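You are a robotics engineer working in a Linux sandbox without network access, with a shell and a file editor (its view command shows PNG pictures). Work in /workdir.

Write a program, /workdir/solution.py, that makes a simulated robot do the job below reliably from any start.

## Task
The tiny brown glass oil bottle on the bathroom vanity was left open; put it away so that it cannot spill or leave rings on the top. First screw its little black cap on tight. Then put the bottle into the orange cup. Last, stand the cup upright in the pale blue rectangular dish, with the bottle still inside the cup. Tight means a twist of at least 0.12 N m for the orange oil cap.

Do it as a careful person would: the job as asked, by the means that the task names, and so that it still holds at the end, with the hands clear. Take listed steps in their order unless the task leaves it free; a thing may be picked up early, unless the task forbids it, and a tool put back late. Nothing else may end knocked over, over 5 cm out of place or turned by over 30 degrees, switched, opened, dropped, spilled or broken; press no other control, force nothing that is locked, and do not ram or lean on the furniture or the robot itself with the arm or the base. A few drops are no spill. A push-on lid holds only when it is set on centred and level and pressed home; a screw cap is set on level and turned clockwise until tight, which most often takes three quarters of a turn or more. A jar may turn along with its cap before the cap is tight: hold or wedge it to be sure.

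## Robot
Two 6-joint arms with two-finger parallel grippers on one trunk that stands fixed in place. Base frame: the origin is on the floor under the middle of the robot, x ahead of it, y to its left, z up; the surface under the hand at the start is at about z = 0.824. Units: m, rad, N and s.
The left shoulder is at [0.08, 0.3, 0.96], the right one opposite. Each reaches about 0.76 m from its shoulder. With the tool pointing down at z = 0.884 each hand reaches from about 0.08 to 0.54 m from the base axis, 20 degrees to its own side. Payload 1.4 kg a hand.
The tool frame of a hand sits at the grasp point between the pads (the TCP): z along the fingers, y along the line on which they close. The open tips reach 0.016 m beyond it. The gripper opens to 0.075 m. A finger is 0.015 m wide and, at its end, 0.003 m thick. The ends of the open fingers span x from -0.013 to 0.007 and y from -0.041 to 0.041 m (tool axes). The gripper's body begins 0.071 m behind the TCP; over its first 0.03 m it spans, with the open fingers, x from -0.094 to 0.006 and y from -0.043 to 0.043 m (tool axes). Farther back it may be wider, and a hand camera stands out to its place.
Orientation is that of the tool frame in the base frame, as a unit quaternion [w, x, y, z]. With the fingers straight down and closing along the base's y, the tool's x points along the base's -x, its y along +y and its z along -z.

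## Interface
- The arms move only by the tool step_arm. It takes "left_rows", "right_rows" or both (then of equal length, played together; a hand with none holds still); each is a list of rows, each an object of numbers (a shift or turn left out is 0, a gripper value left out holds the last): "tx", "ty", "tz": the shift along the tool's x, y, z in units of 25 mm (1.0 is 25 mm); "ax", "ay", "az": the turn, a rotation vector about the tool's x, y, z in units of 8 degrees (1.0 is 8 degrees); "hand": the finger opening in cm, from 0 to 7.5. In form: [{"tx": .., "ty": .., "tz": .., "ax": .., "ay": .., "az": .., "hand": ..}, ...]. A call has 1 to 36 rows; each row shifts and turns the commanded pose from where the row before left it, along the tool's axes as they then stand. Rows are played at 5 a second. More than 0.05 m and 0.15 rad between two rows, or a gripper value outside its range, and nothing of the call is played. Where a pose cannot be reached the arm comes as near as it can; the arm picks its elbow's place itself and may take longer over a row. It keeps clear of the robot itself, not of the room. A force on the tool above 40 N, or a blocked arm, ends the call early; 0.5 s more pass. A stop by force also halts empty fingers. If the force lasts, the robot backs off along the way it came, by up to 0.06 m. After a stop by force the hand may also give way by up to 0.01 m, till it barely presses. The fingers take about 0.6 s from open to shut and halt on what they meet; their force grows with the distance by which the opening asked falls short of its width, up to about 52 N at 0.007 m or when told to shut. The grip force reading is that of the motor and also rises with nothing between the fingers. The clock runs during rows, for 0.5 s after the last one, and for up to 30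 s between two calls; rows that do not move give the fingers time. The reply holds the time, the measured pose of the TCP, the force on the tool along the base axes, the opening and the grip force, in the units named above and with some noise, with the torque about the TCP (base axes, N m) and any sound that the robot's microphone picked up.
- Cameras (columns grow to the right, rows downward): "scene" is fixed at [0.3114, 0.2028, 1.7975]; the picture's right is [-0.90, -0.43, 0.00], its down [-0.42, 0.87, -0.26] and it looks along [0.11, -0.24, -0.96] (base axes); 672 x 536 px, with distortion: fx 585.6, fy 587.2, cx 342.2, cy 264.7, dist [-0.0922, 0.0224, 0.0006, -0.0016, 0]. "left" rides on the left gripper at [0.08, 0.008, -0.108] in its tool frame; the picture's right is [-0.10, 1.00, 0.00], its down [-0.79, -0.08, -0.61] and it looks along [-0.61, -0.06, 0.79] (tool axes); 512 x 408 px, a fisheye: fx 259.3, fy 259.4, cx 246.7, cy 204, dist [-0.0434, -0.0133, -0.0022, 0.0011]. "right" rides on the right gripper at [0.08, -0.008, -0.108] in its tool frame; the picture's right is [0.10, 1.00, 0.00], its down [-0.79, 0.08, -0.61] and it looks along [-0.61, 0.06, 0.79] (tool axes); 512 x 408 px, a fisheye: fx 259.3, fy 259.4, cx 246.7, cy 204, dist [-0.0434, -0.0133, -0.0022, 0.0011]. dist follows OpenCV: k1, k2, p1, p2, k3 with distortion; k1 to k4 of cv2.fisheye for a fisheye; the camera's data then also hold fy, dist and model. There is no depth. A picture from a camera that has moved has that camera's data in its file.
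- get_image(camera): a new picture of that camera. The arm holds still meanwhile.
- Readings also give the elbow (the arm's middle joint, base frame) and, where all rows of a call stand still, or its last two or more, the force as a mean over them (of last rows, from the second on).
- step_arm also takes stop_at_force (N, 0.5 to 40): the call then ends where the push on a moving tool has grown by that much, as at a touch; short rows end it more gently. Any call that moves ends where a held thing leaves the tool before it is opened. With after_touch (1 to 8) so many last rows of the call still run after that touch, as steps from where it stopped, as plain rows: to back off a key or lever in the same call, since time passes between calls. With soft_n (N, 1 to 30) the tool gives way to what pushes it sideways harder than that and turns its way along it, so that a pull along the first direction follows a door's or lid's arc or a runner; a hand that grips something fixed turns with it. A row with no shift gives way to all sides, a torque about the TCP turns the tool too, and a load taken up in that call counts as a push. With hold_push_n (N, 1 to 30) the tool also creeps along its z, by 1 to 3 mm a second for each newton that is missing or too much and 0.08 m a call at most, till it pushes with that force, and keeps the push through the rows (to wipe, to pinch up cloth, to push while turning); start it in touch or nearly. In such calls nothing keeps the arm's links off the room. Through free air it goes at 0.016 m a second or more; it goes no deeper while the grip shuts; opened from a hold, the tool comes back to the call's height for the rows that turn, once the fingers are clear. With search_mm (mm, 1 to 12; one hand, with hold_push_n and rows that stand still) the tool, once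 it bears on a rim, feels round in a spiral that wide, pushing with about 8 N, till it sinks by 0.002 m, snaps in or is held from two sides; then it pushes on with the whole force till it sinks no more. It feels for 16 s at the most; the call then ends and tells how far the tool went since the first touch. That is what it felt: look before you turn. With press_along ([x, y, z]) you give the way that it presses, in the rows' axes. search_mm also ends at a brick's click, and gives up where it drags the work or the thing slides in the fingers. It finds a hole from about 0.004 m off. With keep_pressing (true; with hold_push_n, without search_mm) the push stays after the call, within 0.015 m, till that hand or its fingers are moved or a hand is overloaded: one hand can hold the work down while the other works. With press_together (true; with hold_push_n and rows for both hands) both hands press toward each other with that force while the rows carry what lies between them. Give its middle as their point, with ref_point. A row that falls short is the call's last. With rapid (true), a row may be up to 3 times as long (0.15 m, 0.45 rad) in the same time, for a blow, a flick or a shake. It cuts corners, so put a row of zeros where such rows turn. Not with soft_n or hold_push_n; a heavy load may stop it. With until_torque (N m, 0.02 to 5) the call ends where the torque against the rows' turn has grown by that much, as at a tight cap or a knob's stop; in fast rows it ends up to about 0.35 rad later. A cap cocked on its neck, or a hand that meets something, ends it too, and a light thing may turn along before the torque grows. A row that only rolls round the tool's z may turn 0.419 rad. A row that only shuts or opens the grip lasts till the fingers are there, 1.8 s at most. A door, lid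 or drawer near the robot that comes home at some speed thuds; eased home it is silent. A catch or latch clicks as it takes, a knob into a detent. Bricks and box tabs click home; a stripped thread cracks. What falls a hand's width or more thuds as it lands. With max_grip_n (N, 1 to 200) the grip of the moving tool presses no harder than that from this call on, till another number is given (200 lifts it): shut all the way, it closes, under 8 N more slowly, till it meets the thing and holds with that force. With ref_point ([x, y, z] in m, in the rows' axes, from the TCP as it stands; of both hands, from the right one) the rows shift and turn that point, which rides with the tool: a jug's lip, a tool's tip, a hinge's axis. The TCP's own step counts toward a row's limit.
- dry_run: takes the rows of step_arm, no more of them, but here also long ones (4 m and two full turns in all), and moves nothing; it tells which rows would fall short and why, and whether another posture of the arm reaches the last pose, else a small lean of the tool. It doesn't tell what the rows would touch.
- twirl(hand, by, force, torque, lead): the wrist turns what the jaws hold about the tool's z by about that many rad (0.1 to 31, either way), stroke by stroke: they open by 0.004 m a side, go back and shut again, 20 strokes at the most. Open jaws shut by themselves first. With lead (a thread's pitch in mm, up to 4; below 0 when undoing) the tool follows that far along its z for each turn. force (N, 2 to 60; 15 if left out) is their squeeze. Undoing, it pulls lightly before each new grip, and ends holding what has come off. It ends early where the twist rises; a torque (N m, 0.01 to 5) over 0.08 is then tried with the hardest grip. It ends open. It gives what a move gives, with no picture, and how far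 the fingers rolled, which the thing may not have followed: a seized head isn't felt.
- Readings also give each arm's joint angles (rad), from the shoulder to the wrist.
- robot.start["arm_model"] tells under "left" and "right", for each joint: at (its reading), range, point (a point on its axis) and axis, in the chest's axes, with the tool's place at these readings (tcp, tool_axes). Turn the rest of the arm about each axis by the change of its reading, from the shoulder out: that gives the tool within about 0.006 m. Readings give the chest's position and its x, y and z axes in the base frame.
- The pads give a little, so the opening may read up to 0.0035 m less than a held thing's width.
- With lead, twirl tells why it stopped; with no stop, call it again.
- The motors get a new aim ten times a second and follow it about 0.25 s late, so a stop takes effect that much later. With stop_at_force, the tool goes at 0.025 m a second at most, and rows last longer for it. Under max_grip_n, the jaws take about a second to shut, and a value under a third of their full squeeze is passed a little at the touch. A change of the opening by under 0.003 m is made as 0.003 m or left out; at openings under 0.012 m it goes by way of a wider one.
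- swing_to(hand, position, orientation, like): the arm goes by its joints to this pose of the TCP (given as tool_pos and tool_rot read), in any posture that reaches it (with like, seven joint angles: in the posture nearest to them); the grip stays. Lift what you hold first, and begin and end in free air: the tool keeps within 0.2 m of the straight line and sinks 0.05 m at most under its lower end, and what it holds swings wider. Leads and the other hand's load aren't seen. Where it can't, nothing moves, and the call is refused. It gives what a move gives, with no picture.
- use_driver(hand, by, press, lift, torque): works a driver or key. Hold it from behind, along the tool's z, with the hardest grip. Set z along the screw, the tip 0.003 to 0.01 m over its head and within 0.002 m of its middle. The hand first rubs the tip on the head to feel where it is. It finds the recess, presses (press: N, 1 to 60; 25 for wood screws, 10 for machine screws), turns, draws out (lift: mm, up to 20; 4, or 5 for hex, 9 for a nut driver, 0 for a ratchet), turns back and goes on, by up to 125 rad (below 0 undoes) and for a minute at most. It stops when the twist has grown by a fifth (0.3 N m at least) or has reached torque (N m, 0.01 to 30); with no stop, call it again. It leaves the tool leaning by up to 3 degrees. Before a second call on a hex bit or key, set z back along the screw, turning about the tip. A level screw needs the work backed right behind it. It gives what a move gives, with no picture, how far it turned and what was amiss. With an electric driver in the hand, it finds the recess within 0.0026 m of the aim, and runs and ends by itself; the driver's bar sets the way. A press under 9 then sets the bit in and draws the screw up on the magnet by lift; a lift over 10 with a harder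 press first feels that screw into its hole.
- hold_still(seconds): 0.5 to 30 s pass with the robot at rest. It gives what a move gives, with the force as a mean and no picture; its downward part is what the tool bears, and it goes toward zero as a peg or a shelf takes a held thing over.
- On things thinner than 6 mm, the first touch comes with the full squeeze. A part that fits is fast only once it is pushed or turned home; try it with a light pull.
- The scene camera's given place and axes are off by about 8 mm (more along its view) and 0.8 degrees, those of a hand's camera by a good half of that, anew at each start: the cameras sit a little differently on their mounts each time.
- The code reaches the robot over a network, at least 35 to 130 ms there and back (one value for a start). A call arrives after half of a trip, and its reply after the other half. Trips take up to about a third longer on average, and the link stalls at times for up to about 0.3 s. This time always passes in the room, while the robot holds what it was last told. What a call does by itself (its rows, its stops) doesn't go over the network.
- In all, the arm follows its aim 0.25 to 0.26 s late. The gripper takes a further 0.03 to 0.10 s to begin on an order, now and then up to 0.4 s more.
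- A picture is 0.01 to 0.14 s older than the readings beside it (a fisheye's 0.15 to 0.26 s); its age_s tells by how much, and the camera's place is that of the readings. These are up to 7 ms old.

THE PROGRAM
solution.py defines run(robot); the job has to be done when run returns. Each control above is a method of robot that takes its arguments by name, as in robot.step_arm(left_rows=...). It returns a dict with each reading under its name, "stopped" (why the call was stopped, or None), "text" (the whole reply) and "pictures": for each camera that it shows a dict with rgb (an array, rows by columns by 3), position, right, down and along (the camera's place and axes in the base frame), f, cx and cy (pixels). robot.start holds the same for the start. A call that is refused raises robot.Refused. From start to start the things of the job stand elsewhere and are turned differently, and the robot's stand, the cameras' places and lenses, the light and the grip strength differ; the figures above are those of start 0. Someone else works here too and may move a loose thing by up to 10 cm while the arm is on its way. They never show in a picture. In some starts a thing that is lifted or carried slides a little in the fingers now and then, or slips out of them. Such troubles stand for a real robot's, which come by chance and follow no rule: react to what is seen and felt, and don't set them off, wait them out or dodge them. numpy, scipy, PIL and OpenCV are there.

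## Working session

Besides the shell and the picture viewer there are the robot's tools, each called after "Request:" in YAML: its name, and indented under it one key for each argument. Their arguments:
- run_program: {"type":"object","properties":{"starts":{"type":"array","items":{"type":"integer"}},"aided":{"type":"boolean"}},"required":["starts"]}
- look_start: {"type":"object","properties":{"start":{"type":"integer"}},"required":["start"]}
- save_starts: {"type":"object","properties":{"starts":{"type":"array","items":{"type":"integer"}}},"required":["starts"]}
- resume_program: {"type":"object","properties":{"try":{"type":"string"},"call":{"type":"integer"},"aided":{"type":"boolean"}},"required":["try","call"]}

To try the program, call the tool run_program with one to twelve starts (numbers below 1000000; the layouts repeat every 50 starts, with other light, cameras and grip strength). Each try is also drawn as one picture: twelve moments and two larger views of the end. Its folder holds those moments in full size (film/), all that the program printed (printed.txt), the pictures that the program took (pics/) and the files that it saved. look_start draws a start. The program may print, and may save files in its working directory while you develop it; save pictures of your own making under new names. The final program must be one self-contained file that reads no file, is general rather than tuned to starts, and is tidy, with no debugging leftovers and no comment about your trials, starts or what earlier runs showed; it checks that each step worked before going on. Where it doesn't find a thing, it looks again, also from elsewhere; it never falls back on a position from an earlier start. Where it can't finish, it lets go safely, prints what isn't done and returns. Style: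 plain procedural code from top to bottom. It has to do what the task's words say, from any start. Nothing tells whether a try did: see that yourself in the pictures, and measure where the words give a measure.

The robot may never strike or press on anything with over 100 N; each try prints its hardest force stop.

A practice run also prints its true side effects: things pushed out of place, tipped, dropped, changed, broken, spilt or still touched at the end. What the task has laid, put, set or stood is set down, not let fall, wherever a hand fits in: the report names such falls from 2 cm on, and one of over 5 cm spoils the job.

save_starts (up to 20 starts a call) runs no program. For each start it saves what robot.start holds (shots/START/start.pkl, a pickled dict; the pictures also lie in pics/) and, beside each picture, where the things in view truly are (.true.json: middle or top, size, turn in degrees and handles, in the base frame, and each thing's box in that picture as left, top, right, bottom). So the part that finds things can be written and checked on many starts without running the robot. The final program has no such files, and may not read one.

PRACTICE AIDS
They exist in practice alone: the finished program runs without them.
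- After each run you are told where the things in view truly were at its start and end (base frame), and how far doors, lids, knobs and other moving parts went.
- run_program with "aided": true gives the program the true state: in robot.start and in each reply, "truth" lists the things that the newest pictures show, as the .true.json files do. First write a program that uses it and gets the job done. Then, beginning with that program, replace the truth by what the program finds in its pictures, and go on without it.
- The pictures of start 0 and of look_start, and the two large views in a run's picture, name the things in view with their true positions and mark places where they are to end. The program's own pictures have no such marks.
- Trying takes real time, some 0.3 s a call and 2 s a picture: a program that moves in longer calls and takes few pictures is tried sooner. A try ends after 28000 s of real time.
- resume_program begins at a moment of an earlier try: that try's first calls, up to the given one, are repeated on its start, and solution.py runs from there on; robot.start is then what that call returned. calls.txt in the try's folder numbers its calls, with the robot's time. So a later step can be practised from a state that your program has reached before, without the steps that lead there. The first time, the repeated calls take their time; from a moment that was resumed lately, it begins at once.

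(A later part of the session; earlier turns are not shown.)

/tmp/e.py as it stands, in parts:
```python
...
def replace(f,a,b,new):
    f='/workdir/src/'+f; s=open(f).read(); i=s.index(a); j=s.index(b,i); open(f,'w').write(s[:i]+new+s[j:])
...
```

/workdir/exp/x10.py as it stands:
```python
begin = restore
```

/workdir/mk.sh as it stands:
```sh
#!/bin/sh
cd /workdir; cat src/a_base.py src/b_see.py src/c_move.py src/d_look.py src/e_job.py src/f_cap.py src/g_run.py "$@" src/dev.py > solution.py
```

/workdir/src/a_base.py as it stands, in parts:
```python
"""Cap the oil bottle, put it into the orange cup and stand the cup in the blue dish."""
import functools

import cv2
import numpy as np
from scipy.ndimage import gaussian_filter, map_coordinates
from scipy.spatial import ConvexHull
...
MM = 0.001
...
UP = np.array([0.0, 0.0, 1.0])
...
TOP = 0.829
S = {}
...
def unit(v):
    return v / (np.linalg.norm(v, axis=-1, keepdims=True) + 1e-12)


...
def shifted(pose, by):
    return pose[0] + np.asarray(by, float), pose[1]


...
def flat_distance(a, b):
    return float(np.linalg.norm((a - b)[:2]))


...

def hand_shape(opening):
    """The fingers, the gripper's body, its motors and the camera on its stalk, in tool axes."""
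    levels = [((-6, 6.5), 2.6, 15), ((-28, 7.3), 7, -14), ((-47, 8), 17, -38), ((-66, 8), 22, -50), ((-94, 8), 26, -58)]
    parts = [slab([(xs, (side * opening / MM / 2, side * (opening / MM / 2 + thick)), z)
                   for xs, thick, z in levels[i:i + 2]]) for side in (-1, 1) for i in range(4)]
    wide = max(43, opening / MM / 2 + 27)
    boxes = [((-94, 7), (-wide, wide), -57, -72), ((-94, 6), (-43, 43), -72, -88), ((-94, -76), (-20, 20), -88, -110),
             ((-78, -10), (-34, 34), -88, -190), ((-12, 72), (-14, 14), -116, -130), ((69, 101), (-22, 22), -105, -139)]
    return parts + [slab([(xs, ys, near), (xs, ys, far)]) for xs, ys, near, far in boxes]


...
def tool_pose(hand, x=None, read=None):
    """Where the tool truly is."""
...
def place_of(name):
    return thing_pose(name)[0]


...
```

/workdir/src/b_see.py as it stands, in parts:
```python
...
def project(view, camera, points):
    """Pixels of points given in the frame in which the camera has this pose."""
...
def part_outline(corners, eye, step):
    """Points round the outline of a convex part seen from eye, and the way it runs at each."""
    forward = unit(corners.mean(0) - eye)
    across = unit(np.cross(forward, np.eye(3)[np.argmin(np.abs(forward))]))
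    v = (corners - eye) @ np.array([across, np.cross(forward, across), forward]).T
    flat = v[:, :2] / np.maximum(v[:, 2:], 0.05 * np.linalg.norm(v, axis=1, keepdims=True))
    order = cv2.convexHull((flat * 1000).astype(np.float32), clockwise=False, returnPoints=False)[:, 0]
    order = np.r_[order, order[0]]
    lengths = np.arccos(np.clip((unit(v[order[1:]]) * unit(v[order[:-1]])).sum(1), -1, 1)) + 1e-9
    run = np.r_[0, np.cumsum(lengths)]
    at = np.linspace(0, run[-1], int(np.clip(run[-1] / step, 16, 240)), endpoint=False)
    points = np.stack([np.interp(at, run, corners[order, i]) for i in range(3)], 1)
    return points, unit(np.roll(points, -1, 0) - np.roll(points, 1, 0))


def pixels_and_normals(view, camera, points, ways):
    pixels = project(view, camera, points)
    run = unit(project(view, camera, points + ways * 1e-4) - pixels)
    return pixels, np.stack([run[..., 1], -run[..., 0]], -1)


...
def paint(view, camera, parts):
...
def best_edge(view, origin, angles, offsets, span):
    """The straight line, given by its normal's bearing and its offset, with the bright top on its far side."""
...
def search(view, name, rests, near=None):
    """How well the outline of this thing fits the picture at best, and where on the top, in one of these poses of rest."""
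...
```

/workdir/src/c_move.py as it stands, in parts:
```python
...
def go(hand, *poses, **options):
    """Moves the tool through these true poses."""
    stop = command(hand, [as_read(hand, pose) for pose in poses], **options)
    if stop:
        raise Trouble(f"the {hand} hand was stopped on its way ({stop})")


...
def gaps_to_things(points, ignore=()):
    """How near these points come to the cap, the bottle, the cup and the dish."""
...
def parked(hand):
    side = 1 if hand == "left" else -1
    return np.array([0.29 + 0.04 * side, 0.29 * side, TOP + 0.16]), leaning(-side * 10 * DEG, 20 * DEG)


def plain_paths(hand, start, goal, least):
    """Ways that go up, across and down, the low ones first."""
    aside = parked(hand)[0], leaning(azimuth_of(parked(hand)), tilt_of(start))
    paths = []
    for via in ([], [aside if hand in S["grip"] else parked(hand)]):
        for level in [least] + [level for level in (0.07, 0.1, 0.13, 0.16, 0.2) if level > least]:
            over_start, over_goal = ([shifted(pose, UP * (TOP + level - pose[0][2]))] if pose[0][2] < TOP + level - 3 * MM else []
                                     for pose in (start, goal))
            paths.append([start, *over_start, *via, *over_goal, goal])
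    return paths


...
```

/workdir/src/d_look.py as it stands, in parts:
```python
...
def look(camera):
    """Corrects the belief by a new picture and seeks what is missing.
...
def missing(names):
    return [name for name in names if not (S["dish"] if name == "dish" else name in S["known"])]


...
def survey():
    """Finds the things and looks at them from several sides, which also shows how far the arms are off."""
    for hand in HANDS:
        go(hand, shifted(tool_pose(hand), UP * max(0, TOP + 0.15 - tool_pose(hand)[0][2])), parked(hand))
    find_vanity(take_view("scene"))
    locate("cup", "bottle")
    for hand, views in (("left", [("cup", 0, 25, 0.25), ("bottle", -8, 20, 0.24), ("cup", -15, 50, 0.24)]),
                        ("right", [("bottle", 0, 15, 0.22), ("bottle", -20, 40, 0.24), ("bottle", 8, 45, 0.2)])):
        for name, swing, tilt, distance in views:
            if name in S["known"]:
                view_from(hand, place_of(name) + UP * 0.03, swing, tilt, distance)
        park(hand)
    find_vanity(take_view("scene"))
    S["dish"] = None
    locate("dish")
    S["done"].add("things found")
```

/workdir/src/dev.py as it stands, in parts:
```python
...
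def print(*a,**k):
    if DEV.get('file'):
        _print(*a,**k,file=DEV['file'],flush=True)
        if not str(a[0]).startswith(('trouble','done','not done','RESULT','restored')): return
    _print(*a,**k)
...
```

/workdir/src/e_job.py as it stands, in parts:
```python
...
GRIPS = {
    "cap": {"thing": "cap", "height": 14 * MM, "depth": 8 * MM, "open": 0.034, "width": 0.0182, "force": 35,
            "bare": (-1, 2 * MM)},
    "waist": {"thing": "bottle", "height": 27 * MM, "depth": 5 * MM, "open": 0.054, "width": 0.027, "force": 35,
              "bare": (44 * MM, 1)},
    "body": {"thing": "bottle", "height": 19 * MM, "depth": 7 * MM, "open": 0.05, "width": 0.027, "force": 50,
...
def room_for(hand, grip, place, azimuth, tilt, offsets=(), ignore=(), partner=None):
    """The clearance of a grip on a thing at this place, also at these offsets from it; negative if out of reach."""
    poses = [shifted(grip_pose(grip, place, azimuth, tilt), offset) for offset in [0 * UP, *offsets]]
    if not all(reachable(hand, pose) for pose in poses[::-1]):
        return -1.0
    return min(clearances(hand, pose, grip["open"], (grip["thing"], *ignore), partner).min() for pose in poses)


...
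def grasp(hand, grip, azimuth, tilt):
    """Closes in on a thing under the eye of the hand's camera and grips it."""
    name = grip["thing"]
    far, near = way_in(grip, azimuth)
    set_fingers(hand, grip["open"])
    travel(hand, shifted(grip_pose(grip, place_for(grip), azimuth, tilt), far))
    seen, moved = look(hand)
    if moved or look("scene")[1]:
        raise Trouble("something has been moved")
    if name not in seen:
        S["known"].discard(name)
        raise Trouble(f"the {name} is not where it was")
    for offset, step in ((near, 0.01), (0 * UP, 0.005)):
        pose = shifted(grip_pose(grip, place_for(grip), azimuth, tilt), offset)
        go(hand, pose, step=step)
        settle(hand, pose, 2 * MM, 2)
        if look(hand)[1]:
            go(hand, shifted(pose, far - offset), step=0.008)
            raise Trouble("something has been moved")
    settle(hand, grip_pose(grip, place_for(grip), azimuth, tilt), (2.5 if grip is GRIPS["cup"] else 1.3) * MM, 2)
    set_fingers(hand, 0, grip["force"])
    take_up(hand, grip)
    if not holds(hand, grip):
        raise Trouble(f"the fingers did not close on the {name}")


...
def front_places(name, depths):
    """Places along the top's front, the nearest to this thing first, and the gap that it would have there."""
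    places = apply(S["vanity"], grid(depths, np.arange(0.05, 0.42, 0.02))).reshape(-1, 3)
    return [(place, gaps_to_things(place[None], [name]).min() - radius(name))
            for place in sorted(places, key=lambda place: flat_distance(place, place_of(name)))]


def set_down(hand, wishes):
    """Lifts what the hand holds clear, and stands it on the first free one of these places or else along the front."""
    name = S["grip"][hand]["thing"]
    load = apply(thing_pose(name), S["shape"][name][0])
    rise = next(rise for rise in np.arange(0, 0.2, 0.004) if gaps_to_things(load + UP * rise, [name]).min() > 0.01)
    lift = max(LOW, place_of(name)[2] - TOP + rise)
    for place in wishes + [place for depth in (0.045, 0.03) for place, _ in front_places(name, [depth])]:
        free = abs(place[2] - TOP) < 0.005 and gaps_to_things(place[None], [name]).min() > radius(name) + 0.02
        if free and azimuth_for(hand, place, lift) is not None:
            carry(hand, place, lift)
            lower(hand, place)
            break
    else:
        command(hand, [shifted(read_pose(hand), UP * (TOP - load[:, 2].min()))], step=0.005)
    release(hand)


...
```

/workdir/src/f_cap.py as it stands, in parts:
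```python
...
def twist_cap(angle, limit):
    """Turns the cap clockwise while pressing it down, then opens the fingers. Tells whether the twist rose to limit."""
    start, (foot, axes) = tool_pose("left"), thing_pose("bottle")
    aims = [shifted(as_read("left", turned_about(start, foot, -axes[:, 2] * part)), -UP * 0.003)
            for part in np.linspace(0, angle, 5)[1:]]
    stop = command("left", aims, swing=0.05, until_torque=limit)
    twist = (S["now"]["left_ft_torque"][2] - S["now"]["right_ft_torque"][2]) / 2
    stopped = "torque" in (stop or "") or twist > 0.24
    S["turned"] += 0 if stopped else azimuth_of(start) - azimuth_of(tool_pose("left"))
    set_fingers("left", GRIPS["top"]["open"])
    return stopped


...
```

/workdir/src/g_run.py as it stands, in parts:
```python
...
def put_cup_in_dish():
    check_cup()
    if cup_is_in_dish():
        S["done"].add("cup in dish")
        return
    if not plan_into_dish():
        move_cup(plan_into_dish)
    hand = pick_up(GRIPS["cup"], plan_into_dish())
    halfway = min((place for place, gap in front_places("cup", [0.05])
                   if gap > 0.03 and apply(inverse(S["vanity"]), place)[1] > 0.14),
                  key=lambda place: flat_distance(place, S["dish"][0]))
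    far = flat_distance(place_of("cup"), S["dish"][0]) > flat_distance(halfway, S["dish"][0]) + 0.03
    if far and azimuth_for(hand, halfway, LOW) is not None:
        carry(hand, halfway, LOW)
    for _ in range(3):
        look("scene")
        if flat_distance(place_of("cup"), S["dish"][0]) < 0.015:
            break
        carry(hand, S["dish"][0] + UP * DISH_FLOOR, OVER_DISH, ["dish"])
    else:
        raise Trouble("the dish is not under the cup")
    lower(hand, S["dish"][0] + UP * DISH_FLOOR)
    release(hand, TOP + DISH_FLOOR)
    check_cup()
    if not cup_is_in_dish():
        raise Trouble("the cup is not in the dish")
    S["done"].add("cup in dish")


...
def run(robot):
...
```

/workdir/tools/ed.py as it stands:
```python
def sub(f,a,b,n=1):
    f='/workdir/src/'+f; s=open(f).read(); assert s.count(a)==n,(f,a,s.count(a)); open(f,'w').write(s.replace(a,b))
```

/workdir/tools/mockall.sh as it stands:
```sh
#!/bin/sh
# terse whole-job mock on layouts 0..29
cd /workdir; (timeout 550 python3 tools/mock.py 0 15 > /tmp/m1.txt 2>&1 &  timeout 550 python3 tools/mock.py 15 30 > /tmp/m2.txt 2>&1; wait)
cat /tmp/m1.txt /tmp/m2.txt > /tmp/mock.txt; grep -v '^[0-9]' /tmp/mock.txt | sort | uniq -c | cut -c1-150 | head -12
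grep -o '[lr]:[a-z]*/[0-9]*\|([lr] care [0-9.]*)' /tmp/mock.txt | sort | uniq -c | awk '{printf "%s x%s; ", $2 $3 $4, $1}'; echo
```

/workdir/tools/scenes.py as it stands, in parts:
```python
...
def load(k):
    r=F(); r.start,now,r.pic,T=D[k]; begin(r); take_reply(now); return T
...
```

Request:
resume_program:
  try: "022_start79"
  call: 196
  aided: true

```text
start 79: the program ran to its end; ended at 609 s after 124 calls; force stops 0; side effects: none; picture: runs/030_start79/film.png
truly, at the start (base frame, m): orange oil bottle middle [0.459, -0.013, 0.858], turned -84.0 degrees; orange cup middle [0.541, 0.043, 0.872], turned 32.0 degrees; soap dish middle [0.477, -0.228, 0.839], turned -80.0 degrees; curling iron middle [0.508, -0.426, 0.843], turned -45.0 degrees; hair dryer cord middle [0.432, -0.472, 0.927]; coil hair tie middle [0.401, -0.465, 0.974], turned 35.0 degrees; curling iron clamp middle [0.542, -0.46, 0.861], turned to -0.0 degrees (shut 0.0, open 20.0); curling iron cord middle [0.525, -0.377, 0.719]; water spray trigger middle [0.607, -0.345, 0.96], turned to -0.0 degrees (shut 0.0, open 22.0); glass ring dish middle [0.453, -0.516, 0.985], turned -45.0 degrees; water spray bottle middle [0.636, -0.362, 0.917], turned -120.0 degrees; orange oil cap middle [0.643, 0.134, 0.837], turned -45.0 degrees; toilet flush lever middle [0.439, -0.553, 0.728], turned to -0.0 degrees (shut 0.0, open 32.0); coil hair tie middle [0.503, -0.574, 0.974], turned -45.0 degrees; beard wash bottle middle [0.716, -0.33, 0.899], turned -155.0 degrees; beard wash pump middle [0.713, -0.324, 0.997], slid to -0.0 (shut 0.0, open 0.014)
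truly, at the end (base frame, m): orange oil bottle middle [0.483, -0.23, 0.867], turned 34.0 degrees; orange cup middle [0.48, -0.226, 0.877], turned 6.0 degrees; soap dish middle [0.477, -0.228, 0.839], turned -80.0 degrees; coil hair tie middle [0.401, -0.465, 0.974], turned 35.0 degrees; orange oil cap middle [0.483, -0.23, 0.896], turned -15.0 degrees; curling iron switch middle [0.465, -0.383, 0.866], slid to 0.0 (shut 0.0, open 0.012); hair dryer cord middle [0.432, -0.472, 0.927]; fuchsia lipstick middle [0.378, -0.52, 0.995], turned -45.0 degrees; fuchsia lipstick cap middle [0.378, -0.52, 1.02], turned -45.0 degrees; glass ring dish middle [0.453, -0.516, 0.985], turned -45.0 degrees; coil hair tie middle [0.393, -0.566, 0.974], turned -5.0 degrees; curling iron middle [0.508, -0.426, 0.843], turned -45.0 degrees; water spray trigger middle [0.607, -0.345, 0.96], turned to -0.0 degrees (shut 0.0, open 22.0); curling iron clamp middle [0.542, -0.46, 0.861], turned to -0.0 degrees (shut 0.0, open 20.0); black claw clip middle [0.444, -0.606, 0.989], turned -30.0 degrees; coil hair tie middle [0.503, -0.574, 0.974], turned -45.0 degrees
truly, parts that move: curling iron clamp turns from 0 (shut) to 20 (open) degrees: -0 at the start, -0 to -0 on the way, -0 at the end; water spray trigger turns from 0 (shut) to 22 (open) degrees: -0 at the start, -0 to -0 on the way, -0 at the end; toilet flush lever turns from 0 (shut) to 32 (open) degrees: -0 at the start, -0 to -0 on the way, -0 at the end; beard wash pump slides from 0 (shut) to 14 (open) mm: -0 at the start, -0 to -0 on the way, -0 at the end; sink stopper slides from 0 (shut) to 6 (open) mm: 0 at the start, 0 to 0 on the way, 0 at the end; cold sink handle turns from 0 (shut) to 70 (open) degrees: 0 at the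 start, 0 to 0 on the way, 0 at the end; hot sink handle turns from 0 (shut) to 70 (open) degrees: 0 at the start, 0 to 0 on the way, 0 at the end; pop-up drain rod slides from 0 (shut) to 20 (open) mm: -0 at the start, -0 to -0 on the way, -0 at the end
restored (np.float64(0.0), '/workdir/exp/022_start79.pkl')
done: the capped bottle stands in the cup, and the cup in the dish
```

```bash
cd /workdir; head -42 runs/030_start79/dev.txt | cut -c1-170
```

```text
restored (np.float64(0.0), '/workdir/exp/022_start79.pkl')
> put_bottle_in_cup [] call 0 t=406
> locate ['cup'] call 0 t=406
 pic1 scene cup:1.00/1.00 |   cup[-7.3 -5.3 -0.5]t0/0 0.1s
   search scene bottle 1 (array([482.65, -49.84, 829.  ]), array([0., 0., 1.])) 0.68 0.1s
   search scene bottle 24 (array([453.28, -42.41, 842.6 ]), array([ 0.97, -0.26,  0.  ])) 0.91 3.7s
> locate ['bottle'] call 2 t=406
 pic2 scene cup:1.00/1.00 bottle:1.00/1.00 |  bottle[-9.4 -5.3  0.5]t90/90 cup[-7.3 -5.3 -0.5]t0/0 0.1s
> stand_bottle_up [] call 3 t=406
> grasp ['right', 'swivel', -0.368, 0.436] call 3 t=406
 pic3 right fingers:0.95/1.00 cup:0.99/1.00 bottle:0.81/1.00 |  bottle[-11.1  -5.9  -0.1]t89/90 cup[-8.1 -6.5 -0.5]t0/0 0.1s
 pic4 scene cup:0.98/0.66 |  bottle[-11.1  -5.9  -0.1]t89/90 cup[-8.1 -6.5 -0.5]t0/0 0.1s
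 pic5 right fingers:0.94/1.00 cup:0.93/1.00 bottle:0.73/1.00 |  bottle[-11.1  -6.1  -0.3]t89/90 cup[-8.3 -6.9 -0.5]t0/0 0.1s
 pic6 right fingers:0.96/1.00 cup:0.99/0.92 bottle:0.82/1.00 |  bottle[-11.2  -6.   -0.1]t89/90 cup[-8.3 -6.9 -0.5]t0/0 0.1s
    right p [502.21 -60.14 850.32] lag [ 0.4   0.21 -0.08  0.04 -0.04 -0.08] F [-3.2, -2.0, -0.9] T [0.03, -0.05, -0.03] w 0.0187 2.4
  T  443.8 cap[517, -54, 842]y70t90 bottle[490, -45, 842]y70t90 cup[541, 43, 872]y32t0
> see_swing ['right'] call 23 t=453
 pic7 right fingers:0.87/0.82 cup:0.96/0.90 bottle:0.90/0.62 |  bottle[-7.7 -4.8 -1.9]t63/66 cup[-8.3 -6.9 -0.5]t0/0 0.1s
 pic8 left fingers:0.30/0.77 cup:1.00/1.00 bottle:0.83/1.00 |  bottle[-8.4 -4.6 -0.3]t63/66 cup[-8.2 -7.1 -0.5]t0/0 0.1s
> set_down ['right', []] call 29 t=460
> carry ['right', [0.442, -0.052, 0.829], 0.036] call 29 t=460
 pic9 right fingers:0.87/0.82 cup:0.93/0.91 bottle:0.94/0.63 |  bottle[-7.5 -5.5 -1. ]t63/66 cup[-8.2 -7.1 -0.5]t0/0 0.1s
 pic10 right fingers:0.50/0.84 cup:0.80/1.00 bottle:0.71/0.63 |  bottle[-9.2 -6.8  2.3]t1/2 cup[-8.3 -7.3 -0.5]t0/0 0.1s
> lower ['right', [0.442, -0.052, 0.829]] call 34 t=466
    right p [428.73 -48.17 887.58] lag [-0.25 -0.15 -3.99 -0.51  0.58  0.12] F [0.7, 0.9, 1.1] T [-0.04, 0.04, -0.01] w 0.0177 37.9
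  T  475.1 cap[452, -47, 888]y-3t2 bottle[451, -47, 859]y46t2 cup[541, 43, 872]y32t0
> release ['right'] call 37 t=475
  T  478.5 cap[450, -47, 887]y-3t0 bottle[450, -47, 858]y46t0 cup[541, 43, 872]y32t0
 pic11 right fingers:0.58/1.00 cup:0.89/1.00 bottle:0.85/0.93 |  bottle[-14.   -4.6   0.5]t0/0 cup[-8.1 -7.4 -0.5]t0/0 0.2s
> locate ['cup', 'bottle'] call 41 t=479
 pic12 scene cup:1.00/1.00 bottle:0.93/1.00 |  bottle[-13.1  -4.7   0.6]t0/0 cup[-8.1 -7.4 -0.5]t0/0 0.1s
> grasp ['left', 'top', -0.751, 0.611] call 43 t=483
 pic13 left fingers:0.76/1.00 cup:0.93/1.00 bottle:0.75/1.00 |  bottle[-10.5  -5.    0.8]t0/0 cup[-8.2 -7.5 -0.6]t0/0 0.1s
 pic14 scene cup:1.00/1.00 |  bottle[-10.5  -5.    0.8]t0/0 cup[-8.2 -7.5 -0.6]t0/0 0.1s
 pic15 left fingers:0.82/1.00 cup:0.96/1.00 bottle:0.74/1.00 |  bottle[-10.1  -5.1   0.8]t0/0 cup[-8.1 -7.6 -0.6]t0/0 0.1s
 pic16 left fingers:0.85/1.00 cup:0.90/1.00 bottle:0.74/1.00 |  bottle[-10.   -5.    0.8]t0/0 cup[-8.  -7.6 -0.6]t0/0 0.1s
    left p [436.57 -48.7  900.02] lag [-0.84  0.02 -0.25 -0.03  0.08 -0.02] F [-1.8, 0.3, -0.5] T [-0.03, -0.05, 0.02] w 0.0177 39.6
  T  504.9 cap[450, -46, 887]y-3t0 bottle[450, -46, 859]y46t0 cup[541, 43, 872]y32t0
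> carry ['left', [0.475, -0.019, 0.829], 0.012] call 57 t=505
 pic17 left fingers:0.82/0.88 cup:0.94/1.00 bottle:0.69/0.67 |  bottle[-9.4 -5.5  0.2]t1/1 cup[-8.1 -7.6 -0.6]t0/0 0.1s
 pic18 left fingers:0.82/0.88 cup:0.90/1.00 bottle:0.78/0.68 |  bottle[-6.7 -7.  -0.1]t1/0 cup[-8.1 -7.6 -0.6]t0/0 0.1s
> carry ['left', [0.533, 0.036, 0.829], 0.1, ['cup']] call 63 t=510
```

View /workdir/runs/030_start79/film.png

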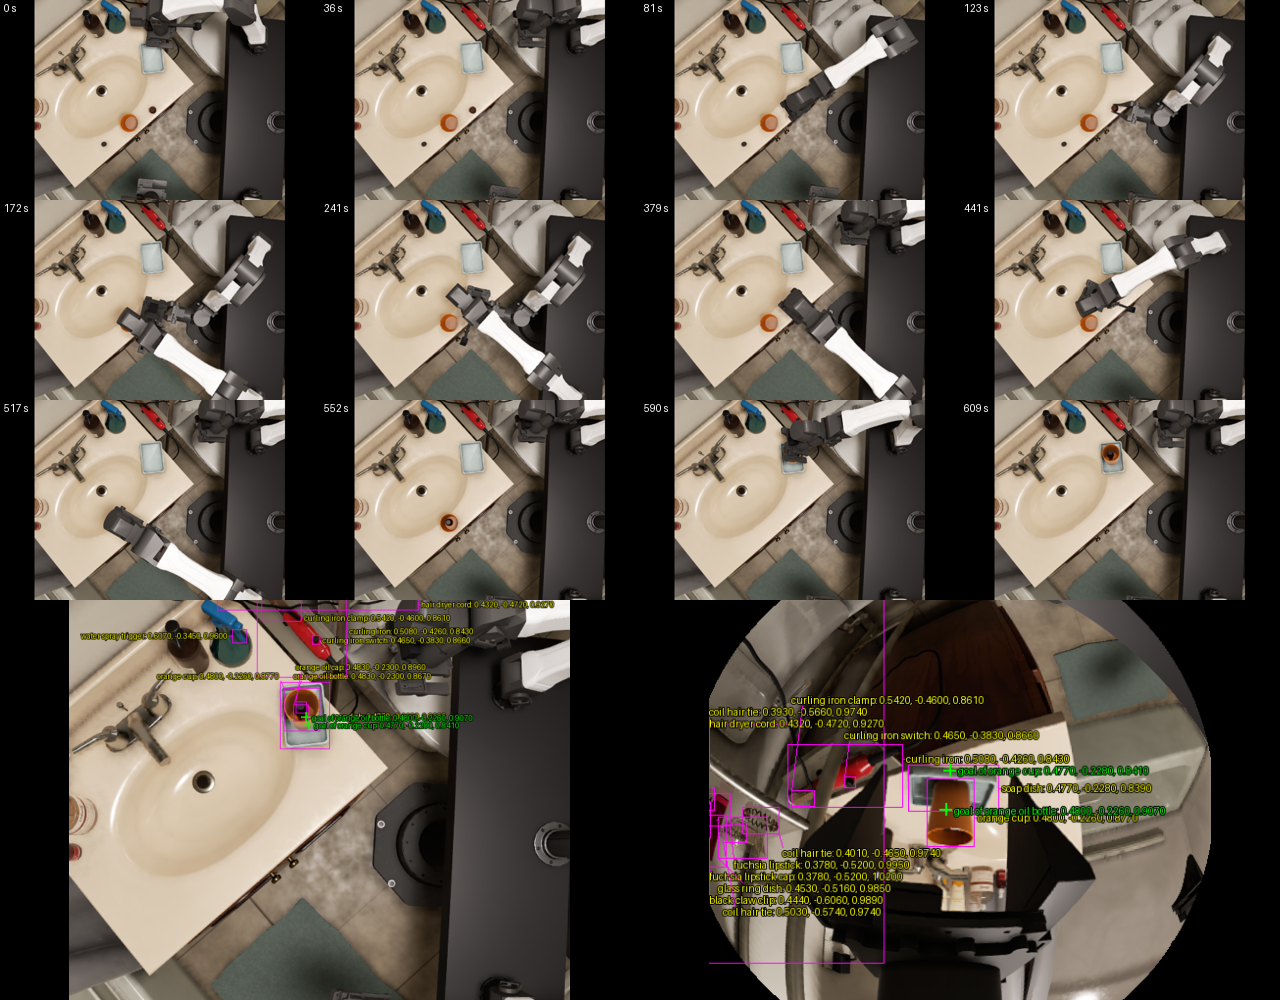

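```bash
cd /workdir && grep -H '!!' runs/02[245]*/dev.txt | grep -v "torque grew" | sed -E 's/runs\/0//; s/_start/\//; s/\/dev.txt: +!! [0-9]+ / /; s/[0-9]+ N/_ N/; s/row [0-9]+/row _/' | cut -c1-150 | sort | uniq -c | head -30
python3 - <<'E'
import pickle,glob,numpy as np,re
for p in sorted(glob.glob('runs/025*/log.pkl')):
    L=pickle.load(open(p,'rb')); F=max(np.linalg.norm(e[2][h+'_wrist_force']) for e in L if e[0]=='step_arm' for h in('left','right'))
    tw=[((e[2]['left_ft_torque'][2]-e[2]['right_ft_torque'][2])/2, bool(e[2]['stopped'])) for e in L if 'until_torque' in e[1]]
    y=re.findall(r'twist (\w+) turned \d+ cap y(-?[\d.]+) t\d+ \[.*?\] bottle y(-?[\d.]+)',open(p.replace('log.pkl','dev.txt')).read()); r=np.array([float(a)-float(b) for _,a,b in y]); d=(np.diff(r)+180)%360-180
    print(p[14:16],'maxF %.0f'%F,'last strokes',d[-4:].round(),'total',d.sum())
E
```

```text
      1 22/69 step_arm ["right hand out of reach, approached as far as the arm can: row _ (row 2: the arm would meet the robot's body; short by 0.003 m and 0.
      1 22/79 step_arm ['stopped in row _ (left hand): the held thing left the tool; the commanded pose is now the measured one']
      6 24/74 step_arm ["left hand out of reach, approached as far as the arm can: row _ (row 1: the arm can't take that pose from this posture; short by 0.00
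      8 24/74 step_arm ["left hand out of reach, approached as far as the arm can: row _ (row 2: the arm can't take that pose from this posture; short by 0.00
      2 24/74 step_arm ["left hand out of reach, approached as far as the arm can: row _ (row 7: the arm can't take that pose from this posture; short by 0.01
      1 24/74 step_arm ['left hand out of reach, approached as far as the arm can: row _ (row 1: joint 4 at its end (1 is at the shoulder); short by 0.003 m a
      1 24/74 step_arm ['left hand out of reach, approached as far as the arm can: row _ (row 2: joint 4 at its end (1 is at the shoulder); short by 0.003 m a
      1 24/76 step_arm ['left hand out of reach, approached as far as the arm can: row _ (row 14: the arm is stretched; short by 0.009 m and 0.017 rad)']
      1 24/76 step_arm ['left hand out of reach, approached as far as the arm can: row _ (row 2: the arm is stretched; short by 0.005 m and 0.0 rad)']
      1 24/76 step_arm ['left hand out of reach, approached as far as the arm can: row _ (row 2: the arm is stretched; short by 0.006 m and 0.0 rad)']
      1 24/77 step_arm ['left hand out of reach, approached as far as the arm can: row _ (row 18: the arm is stretched; short by 0.008 m and 0.0 rad)']
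      1 24/77 step_arm ['left hand out of reach, approached as far as the arm can: row _ (row 19: the arm is stretched; short by 0.006 m and 0.0 rad)']
      1 24/77 step_arm ['left hand out of reach, approached as far as the arm can: row _ (row 19: the arm is stretched; short by 0.009 m and 0.017 rad)']
      1 24/77 step_arm ['left hand out of reach, approached as far as the arm can: row _ (row 19: the arm is stretched; short by 0.01 m and 0.017 rad)']
      1 24/77 step_arm ['left hand out of reach, approached as far as the arm can: row _ (row 19: the arm is stretched; short by 0.011 m and 0.017 rad)']
      2 24/77 step_arm ['left hand out of reach, approached as far as the arm can: row _ (row 19: the arm is stretched; short by 0.012 m and 0.017 rad)']
      2 24/77 step_arm ['left hand out of reach, approached as far as the arm can: row _ (row 1: the arm is stretched; short by 0.004 m and 0.017 rad)']
      1 24/77 step_arm ['left hand out of reach, approached as far as the arm can: row _ (row 1: the arm is stretched; short by 0.005 m and 0.017 rad)']
      1 24/77 step_arm ['left hand out of reach, approached as far as the arm can: row _ (row 2: joint 3 at its end (1 is at the shoulder); short by 0.012 m a
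      1 24/77 step_arm ['left hand out of reach, approached as far as the arm can: row _ (row 2: the arm is stretched; short by 0.005 m and 0.0 rad)']
      3 24/77 step_arm ['left hand out of reach, approached as far as the arm can: row _ (row 2: the arm is stretched; short by 0.006 m and 0.0 rad)']
      2 25/56 step_arm ['stopped in row _ (left hand): the held thing left the tool; the commanded pose is now the measured one']
      9 25/64 step_arm ['the right forearm leant on something, up to _ N']
51 maxF 12 last strokes [-60. -38.  -6.   0.] total -340.0
52 maxF 15 last strokes [-60. -31. -10.   0.] total -338.0
54 maxF 15 last strokes [-1.  0.  0.  1.] total -336.0
55 maxF 18 last strokes [-52. -43.  -8.   1.] total -359.0
56 maxF 16 last strokes [-60. -31. -10.   0.] total -338.0
58 maxF 12 last strokes [-59. -30.  -9.   0.] total -336.0
62 maxF 15 last strokes [-59. -46.  -8.   0.] total -352.0
63 maxF 17 last strokes [-60. -39. -10.   0.] total -345.0
64 maxF 15 last strokes [-37. -20.  -9.   0.] total -359.0
74 maxF 16 last strokes [-52. -18.  -9.   0.] total -337.0
76 maxF 15 last strokes [-44. -22.  -8.   1.] total -336.0
77 maxF 13 last strokes [-58. -34.  -9.  -1.] total -339.0
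```

```bash
cd /workdir && grep "twist [TF]\|turning" runs/025_start54/dev.txt | sed -E 's/\[0\.[0-9]+, -?0\.[0-9]+, //g' | cut -c1-170; python3 - <<'E'
import pickle,glob,numpy as np,re
for p in sorted(glob.glob('runs/02[245]*/dev.txt')):
    y=re.findall(r'twist (\w+) turned \d+ cap y(-?[\d.]+) t\d+ \[.*?\] bottle y(-?[\d.]+)',open(p).read())
    print(p[6:8]+'/'+p[14:-8],''.join(a[0][0] for a in y),end='; ')
E
```

```text
   turning {'setting': [-75.0, -82.0, -90.0, -97.0], 'lean': -16.0, 'tilt': 20.0, 'stroke': [-30.0, -37.0, -45.0, -52.0, -60.0, -67.0]}
     twist False turned 22 cap y-107.0 t1 0.89] bottle y151.0 t1 0.859] [0.06] [-0.05]
     twist False turned 59 cap y-144.0 t1 0.89] bottle y151.0 t1 0.859] [0.1] [-0.03]
     twist False turned 96 cap y180.0 t1 0.889] bottle y151.0 t1 0.859] [0.11] [-0.07]
     twist False turned 133 cap y143.0 t1 0.889] bottle y151.0 t1 0.859] [0.07] [-0.04]
     twist False turned 170 cap y106.0 t1 0.889] bottle y151.0 t1 0.859] [0.1] [-0.09]
     twist False turned 206 cap y70.0 t1 0.888] bottle y151.0 t1 0.859] [0.08] [-0.03]
     twist False turned 243 cap y34.0 t1 0.888] bottle y151.0 t1 0.859] [0.08] [-0.04]
     twist False turned 280 cap y-3.0 t1 0.888] bottle y151.0 t1 0.859] [0.1] [0.02]
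     twist False turned 317 cap y-40.0 t1 0.888] bottle y151.0 t1 0.859] [0.09] [-0.01]
     twist True turned 317 cap y-74.0 t1 0.887] bottle y151.0 t1 0.859] [0.0] [0.02]
     twist True turned 317 cap y-84.0 t1 0.887] bottle y150.0 t1 0.859] [0.33] [-0.17]
     twist False turned 353 cap y-84.0 t1 0.887] bottle y150.0 t1 0.859] [0.25] [-0.22]
     twist True turned 353 cap y-84.0 t1 0.887] bottle y150.0 t1 0.859] [-0.03] [0.11]
     twist True turned 353 cap y-84.0 t1 0.887] bottle y150.0 t1 0.859] [0.01] [-0.05]
     twist False turned 390 cap y-85.0 t1 0.887] bottle y150.0 t1 0.859] [0.29] [-0.14]
     twist True turned 390 cap y-85.0 t1 0.887] bottle y150.0 t1 0.859] [-0.06] [0.06]
     twist True turned 390 cap y-85.0 t1 0.887] bottle y150.0 t1 0.859] [-0.02] [0.1]
     twist True turned 390 cap y-85.0 t1 0.887] bottle y149.0 t1 0.859] [-0.08] [0.05]
22/10 FFFFFFFFFFFFFTTT; 22/6 FFFFFFTTT; 22/65 FFFFFFTTT; 22/66 FFFFFFTTT; 22/67 FFFFFFTTT; 22/68 FFFFFFTTT; 22/69 FFFFFFTTT; 22/70 FFFFFFTTT; 22/71 FFFFFFFFFFFFTTT; 22/73 FFFFFFFTTT; 22/79 FFFFFFFFTTT; 22/9 FFFFFFTTT; 24/50 FFFFFFTTT; 24/53 FFFFFFFFTTT; 24/54 FFFFFFFFTTFTTFTTT; 24/57 FFFFFFTTT; 24/71 FFFFFFFFTTT; 24/72 FFFFFFTTT; 24/74 FFFFFFFTTT; 24/75 FFFFFFTTT; 24/76 FFFFFFFFFTTT; 24/77 FFFFFFTTT; 24/78 FFFFFFTTT; 24/79 FFFFFFFFFFTTT; 25/51 FFFFFFTTT; 25/52 FFFFFFTTT; 25/54 FFFFFFFFFTTFTTFTTT; 25/55 FFFFFFFTTT; 25/56 FFFFFFTTT; 25/58 FFFFFFTTT; 25/62 FFFFFFTTT; 25/63 FFFFFFTTT; 25/64 FFFFFFFFFFTTT; 25/74 FFFFFFFTTT; 25/76 FFFFFFFFTTT; 25/77 FFFFFFTTT; 
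```

```bash
cd /workdir && python3 - <<'E'
import pickle,glob,numpy as np,re
free=[];slid=[]
for p in sorted(glob.glob('runs/02[1245]*/dev.txt')):
    y=re.findall(r'twist (\w+) turned \d+ cap y(-?[\d.]+) t\d+ \[.*?\] bottle y(-?[\d.]+) t\d+ \[.*?\] \[(.*?)\] \[(.*?)\]',open(p).read())
    r=np.array([float(a[1])-float(a[2]) for a in y]); d=(np.diff(r)+180)%360-180
    for a,dd in zip(y[1:],d):
        if a[0]=='False': (free if dd<-20 else slid).append((float(a[3])-float(a[4]))/2)
print(len(free),np.percentile(free,[0,50,95,99,100]),np.round(slid,2))
E
```

```text
276 [-0.01     0.05     0.09     0.10125  0.11   ] [0.22 0.22 0.24 0.22]
```

```bash
cd /workdir && cat > /tmp/p.py <<'EOF'
import sys,re; sys.path.insert(0,'tools')
from ed import sub
sub('f_cap.py','twist > 0.24','twist > 0.19')
sub('g_run.py','''                  key=lambda place: flat_distance(place, S["dish"][0]))''','''                  key=lambda place: flat_distance(place, S["dish"][0]), default=place_of("cup"))''')
sub('e_job.py','''    rise = next(rise for rise in np.arange(0, 0.2, 0.004) if gaps_to_things(load + UP * rise, [name]).min() > 0.01)
''','''    rise = next((rise for rise in np.arange(0, 0.12, 0.004)
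                 if gaps_to_things(load + UP * rise, [name]).min() > 0.01), 0.12)
''')
EOF
python3 /tmp/p.py
cat > mkfinal.sh <<'EOF'
#!/bin/sh
cd /workdir; cat src/a_base.py src/b_see.py src/c_move.py src/d_look.py src/e_job.py src/f_cap.py src/g_run.py > solution.py
EOF
chmod +x mkfinal.sh; ./mkfinal.sh
python3 - <<'E'
import ast,re
s=open('solution.py').read(); t=ast.parse(s)
names=[n.name for n in t.body if isinstance(n,(ast.FunctionDef,ast.ClassDef))]+[x.id for n in t.body if isinstance(n,ast.Assign) for x in n.targets if isinstance(x,ast.Name)]
used={}
for n in ast.walk(t):
    if isinstance(n,ast.Name) and isinstance(n.ctx,ast.Load): used[n.id]=1
print('unused',[n for n in names if n not in used],'dups',{n for n in names if names.count(n)>1})
for f in t.body:
    if isinstance(f,ast.FunctionDef):
        st={n.id for n in ast.walk(f) if isinstance(n,ast.Name) and isinstance(n.ctx,ast.Store)}|{a.arg for a in f.args.args}; ld={n.id for n in ast.walk(f) if isinstance(n,ast.Name) and isinstance(n.ctx,ast.Load)}
        if st-ld-{'_'}: print(f.name,'unused',st-ld-{'_'})
        if st&set(names): print(f.name,'shadows',st&set(names))
print(len(s.split('\n')),[(i+1,len(l)) for i,l in enumerate(s.split('\n')) if len(l)>120])
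for k in re.findall(r'(\w+)=',re.search(r'S.update\(robot.*?turned=0.0\)',s,re.S).group(0)): 
    if s.count(f'S["{k}"]')<2: print('key',k,s.count(f'S["{k}"]'))
E
awk 'length>120{print FILENAME":"FNR": "$0}' src/[a-g]_*.py
```

```text
unused [] dups set()
hand_shape shadows {'opening'}
part_outline shadows {'run'}
pixels_and_normals shadows {'run'}
bring_bottle_into_cup unused {'moved'}
1842 [(571, 124), (632, 126), (748, 121), (759, 123), (994, 121), (1024, 130), (1116, 128), (1396, 127), (1418, 126), (1426, 122), (1515, 121), (1685, 123)]
src/b_see.py:188:             mask = mask | (paint(view, camera, [np.vstack([a + block, b + block]) for a, b in zip(joints, joints[1:])]) > 0)
src/b_see.py:249:     """Slides the outline over the picture as far as it is in doubt, by widest pixels at most, and pulls x to the best fit."""
src/b_see.py:365:     _, side, offset = best_edge(view, front, [angle + np.pi / 2], np.arange(-0.5, 0.1, 0.003), np.arange(-0.3, 0, 0.005))
src/b_see.py:376:     """How well the outline of this thing fits the picture at best, and where on the top, in one of these poses of rest."""
src/c_move.py:172:     """Whether the hand can follow this path and keep its distance; near the ends it may stay as close as it is there."""
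src/c_move.py:202:             over_start, over_goal = ([shifted(pose, UP * (TOP + level - pose[0][2]))] if pose[0][2] < TOP + level - 3 * MM else []
src/d_look.py:68:     for hand, deep, along, swing, tilt in [("left", 0.06, 0.45, 0, 25), ("left", 0.06, 0.2, 0, 25), ("right", 0.14, 0.1, 0, 20),
src/e_job.py:253:     places = sorted(front_places("cup", [0.045]), key=lambda entry: 0.1 * flat_distance(entry[0], here) - min(entry[1], 0.065))
src/f_cap.py:12:         if all(room_for("left", GRIPS["top"], place, azimuth, tilt, [UP * 0.035], ["cap"], holder) > 0.006 for tilt in tilts):
src/f_cap.py:20:     """The azimuths and lean for setting the cap on, and the tilt and azimuths of the strokes that tighten it, or None."""
src/f_cap.py:109:     """Draws the leaning cap over the neck until its low edge catches, and rights it. Tells whether it has dropped on."""
src/g_run.py:61:     for way, first, last in ((1, 25, 25), (-1, 40, 70), (1, 15, 15), (1, 35, 25), (-1, 50, 70), (-1, 30, 65), (1, 45, 35)):
```

```bash
cd /workdir && cat > /tmp/p.py <<'EOF'
import sys,re; sys.path.insert(0,'tools')
from ed import sub
sub('a_base.py','''"""Cap the oil bottle, put it into the orange cup and stand the cup in the blue dish."""''','''"""Cap the oil bottle, put it into the orange cup and stand the cup in the blue dish.

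Every picture is matched against the outlines of the things and the fingers. That gives the things' places
and also how far the arms and cameras are off their readings. The steps of the job, at the end of this file,
each check their result; after any trouble the hands let go, and the job goes on from the first step not done.
"""''')
sub('a_base.py','''def hand_shape(opening):''','''def hand_shape(width):''')
sub('a_base.py','''(side * opening / MM / 2, side * (opening / MM / 2 + thick))''','''(side * width / MM / 2, side * (width / MM / 2 + thick))''')
sub('a_base.py','''max(43, opening / MM / 2 + 27)''','''max(43, width / MM / 2 + 27)''')
sub('b_see.py','''    run = np.r_[0, np.cumsum(lengths)]
    at = np.linspace(0, run[-1], int(np.clip(run[-1] / step, 16, 240)), endpoint=False)
    points = np.stack([np.interp(at, run, corners[order, i]) for i in range(3)], 1)''','''    arc = np.r_[0, np.cumsum(lengths)]
    at = np.linspace(0, arc[-1], int(np.clip(arc[-1] / step, 16, 240)), endpoint=False)
    points = np.stack([np.interp(at, arc, corners[order, i]) for i in range(3)], 1)''')
sub('b_see.py','''    run = unit(project(view, camera, points + ways * 1e-4) - pixels)
    return pixels, np.stack([run[..., 1], -run[..., 0]], -1)''','''    along = unit(project(view, camera, points + ways * 1e-4) - pixels)
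    return pixels, np.stack([along[..., 1], -along[..., 0]], -1)''')
sub('b_see.py','''            mask = mask | (paint(view, camera, [np.vstack([a + block, b + block]) for a, b in zip(joints, joints[1:])]) > 0)''','''            links = [np.vstack([a + block, b + block]) for a, b in zip(joints, joints[1:])]
            mask = mask | (paint(view, camera, links) > 0)''')
sub('b_see.py','''"""Slides the outline over the picture as far as it is in doubt, by widest pixels at most, and pulls x to the best fit."""''','''"""Slides the outline as far as it is in doubt, by widest pixels at most, and pulls x to the best fit."""''')
sub('b_see.py','''    _, side, offset = best_edge(view, front, [angle + np.pi / 2], np.arange(-0.5, 0.1, 0.003), np.arange(-0.3, 0, 0.005))''','''    offsets, span = np.arange(-0.5, 0.1, 0.003), np.arange(-0.3, 0, 0.005)
    _, side, offset = best_edge(view, front, [angle + np.pi / 2], offsets, span)''')
sub('b_see.py','''"""How well the outline of this thing fits the picture at best, and where on the top, in one of these poses of rest."""''','''"""How well this thing's outline fits the picture at best, and where on the top, in one of these poses of rest."""''')
sub('c_move.py','''"""Whether the hand can follow this path and keep its distance; near the ends it may stay as close as it is there."""''','''"""Whether the hand can follow this path and keep its distance; near an end it may be as close as it is there."""''')
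sub('c_move.py','''            over_start, over_goal = ([shifted(pose, UP * (TOP + level - pose[0][2]))] if pose[0][2] < TOP + level - 3 * MM else []
                                     for pose in (start, goal))
            paths.append([start, *over_start, *via, *over_goal, goal])''','''            paths.append([start, *raised(start, level), *via, *raised(goal, level), goal])''')
sub('c_move.py','''def plain_paths(''','''def raised(pose, level):
    """A list with this pose lifted to so high over the top, or an empty one if it is that high."""
    rise = TOP + level - pose[0][2]
    return [shifted(pose, UP * rise)] if rise > 3 * MM else []


def plain_paths(''')
sub('d_look.py','''    for hand, deep, along, swing, tilt in [("left", 0.06, 0.45, 0, 25), ("left", 0.06, 0.2, 0, 25), ("right", 0.14, 0.1, 0, 20),
                                           ("left", 0.06, 0.45, -25, 45), ("left", 0.06, 0.25, 25, 45),
                                           ("right", 0.06, 0.2, -20, 45)]:
''','''    views = [("left", 0.06, 0.45, 0, 25), ("left", 0.06, 0.2, 0, 25), ("right", 0.14, 0.1, 0, 20),
             ("left", 0.06, 0.45, -25, 45), ("left", 0.06, 0.25, 25, 45), ("right", 0.06, 0.2, -20, 45)]
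    for hand, deep, along, swing, tilt in views:
''')
sub('d_look.py','''        go(hand, shifted(tool_pose(hand), UP * max(0, TOP + 0.15 - tool_pose(hand)[0][2])), parked(hand))''','''        go(hand, *raised(tool_pose(hand), 0.15), parked(hand))''')
sub('e_job.py','''    places = sorted(front_places("cup", [0.045]), key=lambda entry: 0.1 * flat_distance(entry[0], here) - min(entry[1], 0.065))
''','''    places = sorted(front_places("cup", [0.045]),
                    key=lambda entry: 0.1 * flat_distance(entry[0], here) - min(entry[1], 0.065))
''')
sub('f_cap.py','''        if all(room_for("left", GRIPS["top"], place, azimuth, tilt, [UP * 0.035], ["cap"], holder) > 0.006 for tilt in tilts):''','''        if all(room_for("left", GRIPS["top"], place, azimuth, tilt, [UP * 0.035], ["cap"], holder) > 0.006
               for tilt in tilts):''')
sub('f_cap.py','''"""The azimuths and lean for setting the cap on, and the tilt and azimuths of the strokes that tighten it, or None."""''','''"""The azimuths and lean for setting the cap on, and the tilt and azimuths for tightening it, or None."""''')
sub('f_cap.py','''"""Draws the leaning cap over the neck until its low edge catches, and rights it. Tells whether it has dropped on."""''','''"""Draws the leaning cap over the neck until its low edge catches, and rights it. Tells whether it is on."""''')
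sub('g_run.py','''    for way, first, last in ((1, 25, 25), (-1, 40, 70), (1, 15, 15), (1, 35, 25), (-1, 50, 70), (-1, 30, 65), (1, 45, 35)):''','''    choices = (1, 25, 25), (-1, 40, 70), (1, 15, 15), (1, 35, 25), (-1, 50, 70), (-1, 30, 65), (1, 45, 35)
    for way, first, last in choices:''')
sub('g_run.py','''        seen, moved = look(hand)
        if "cup" in seen and flat''','''        if "cup" in look(hand)[0] and flat''')
EOF
python3 /tmp/p.py; sed -i 's/^    return \[name for name in names if not (S\["dish"\]/    return [name for name in names if not (S["dish"]/' src/d_look.py; tools/mockall.sh; ./mkfinal.sh; awk 'length>120' solution.py | wc -l; cp solution.py final_v1.py; grep -n "DEV\|truth\|pickle\|open(" solution.py | head
```

```text
     30 done: the capped bottle stands in the cup, and the cup in the dish
(lcare0.7) x4; (lcare0.8) x4; l:cap/30 x1; l:cap/40 x18; l:cap/45 x2; l:cap/50 x1; l:cap/55 x8; l:cup/45 x14; l:cup/50 x2; l:cup/55 x1; l:top/25 x2; l:top/30 x13; l:top/35 x11; l:top/40 x4; l:waist/40 x2; r:body/88 x30; r:cup/45 x13; r:cup/50 x4; r:waist/40 x12; 
0
```

```bash
cd /workdir; ./mk.sh; cp solution.py best_v6.py
```

```text
(no output)
```

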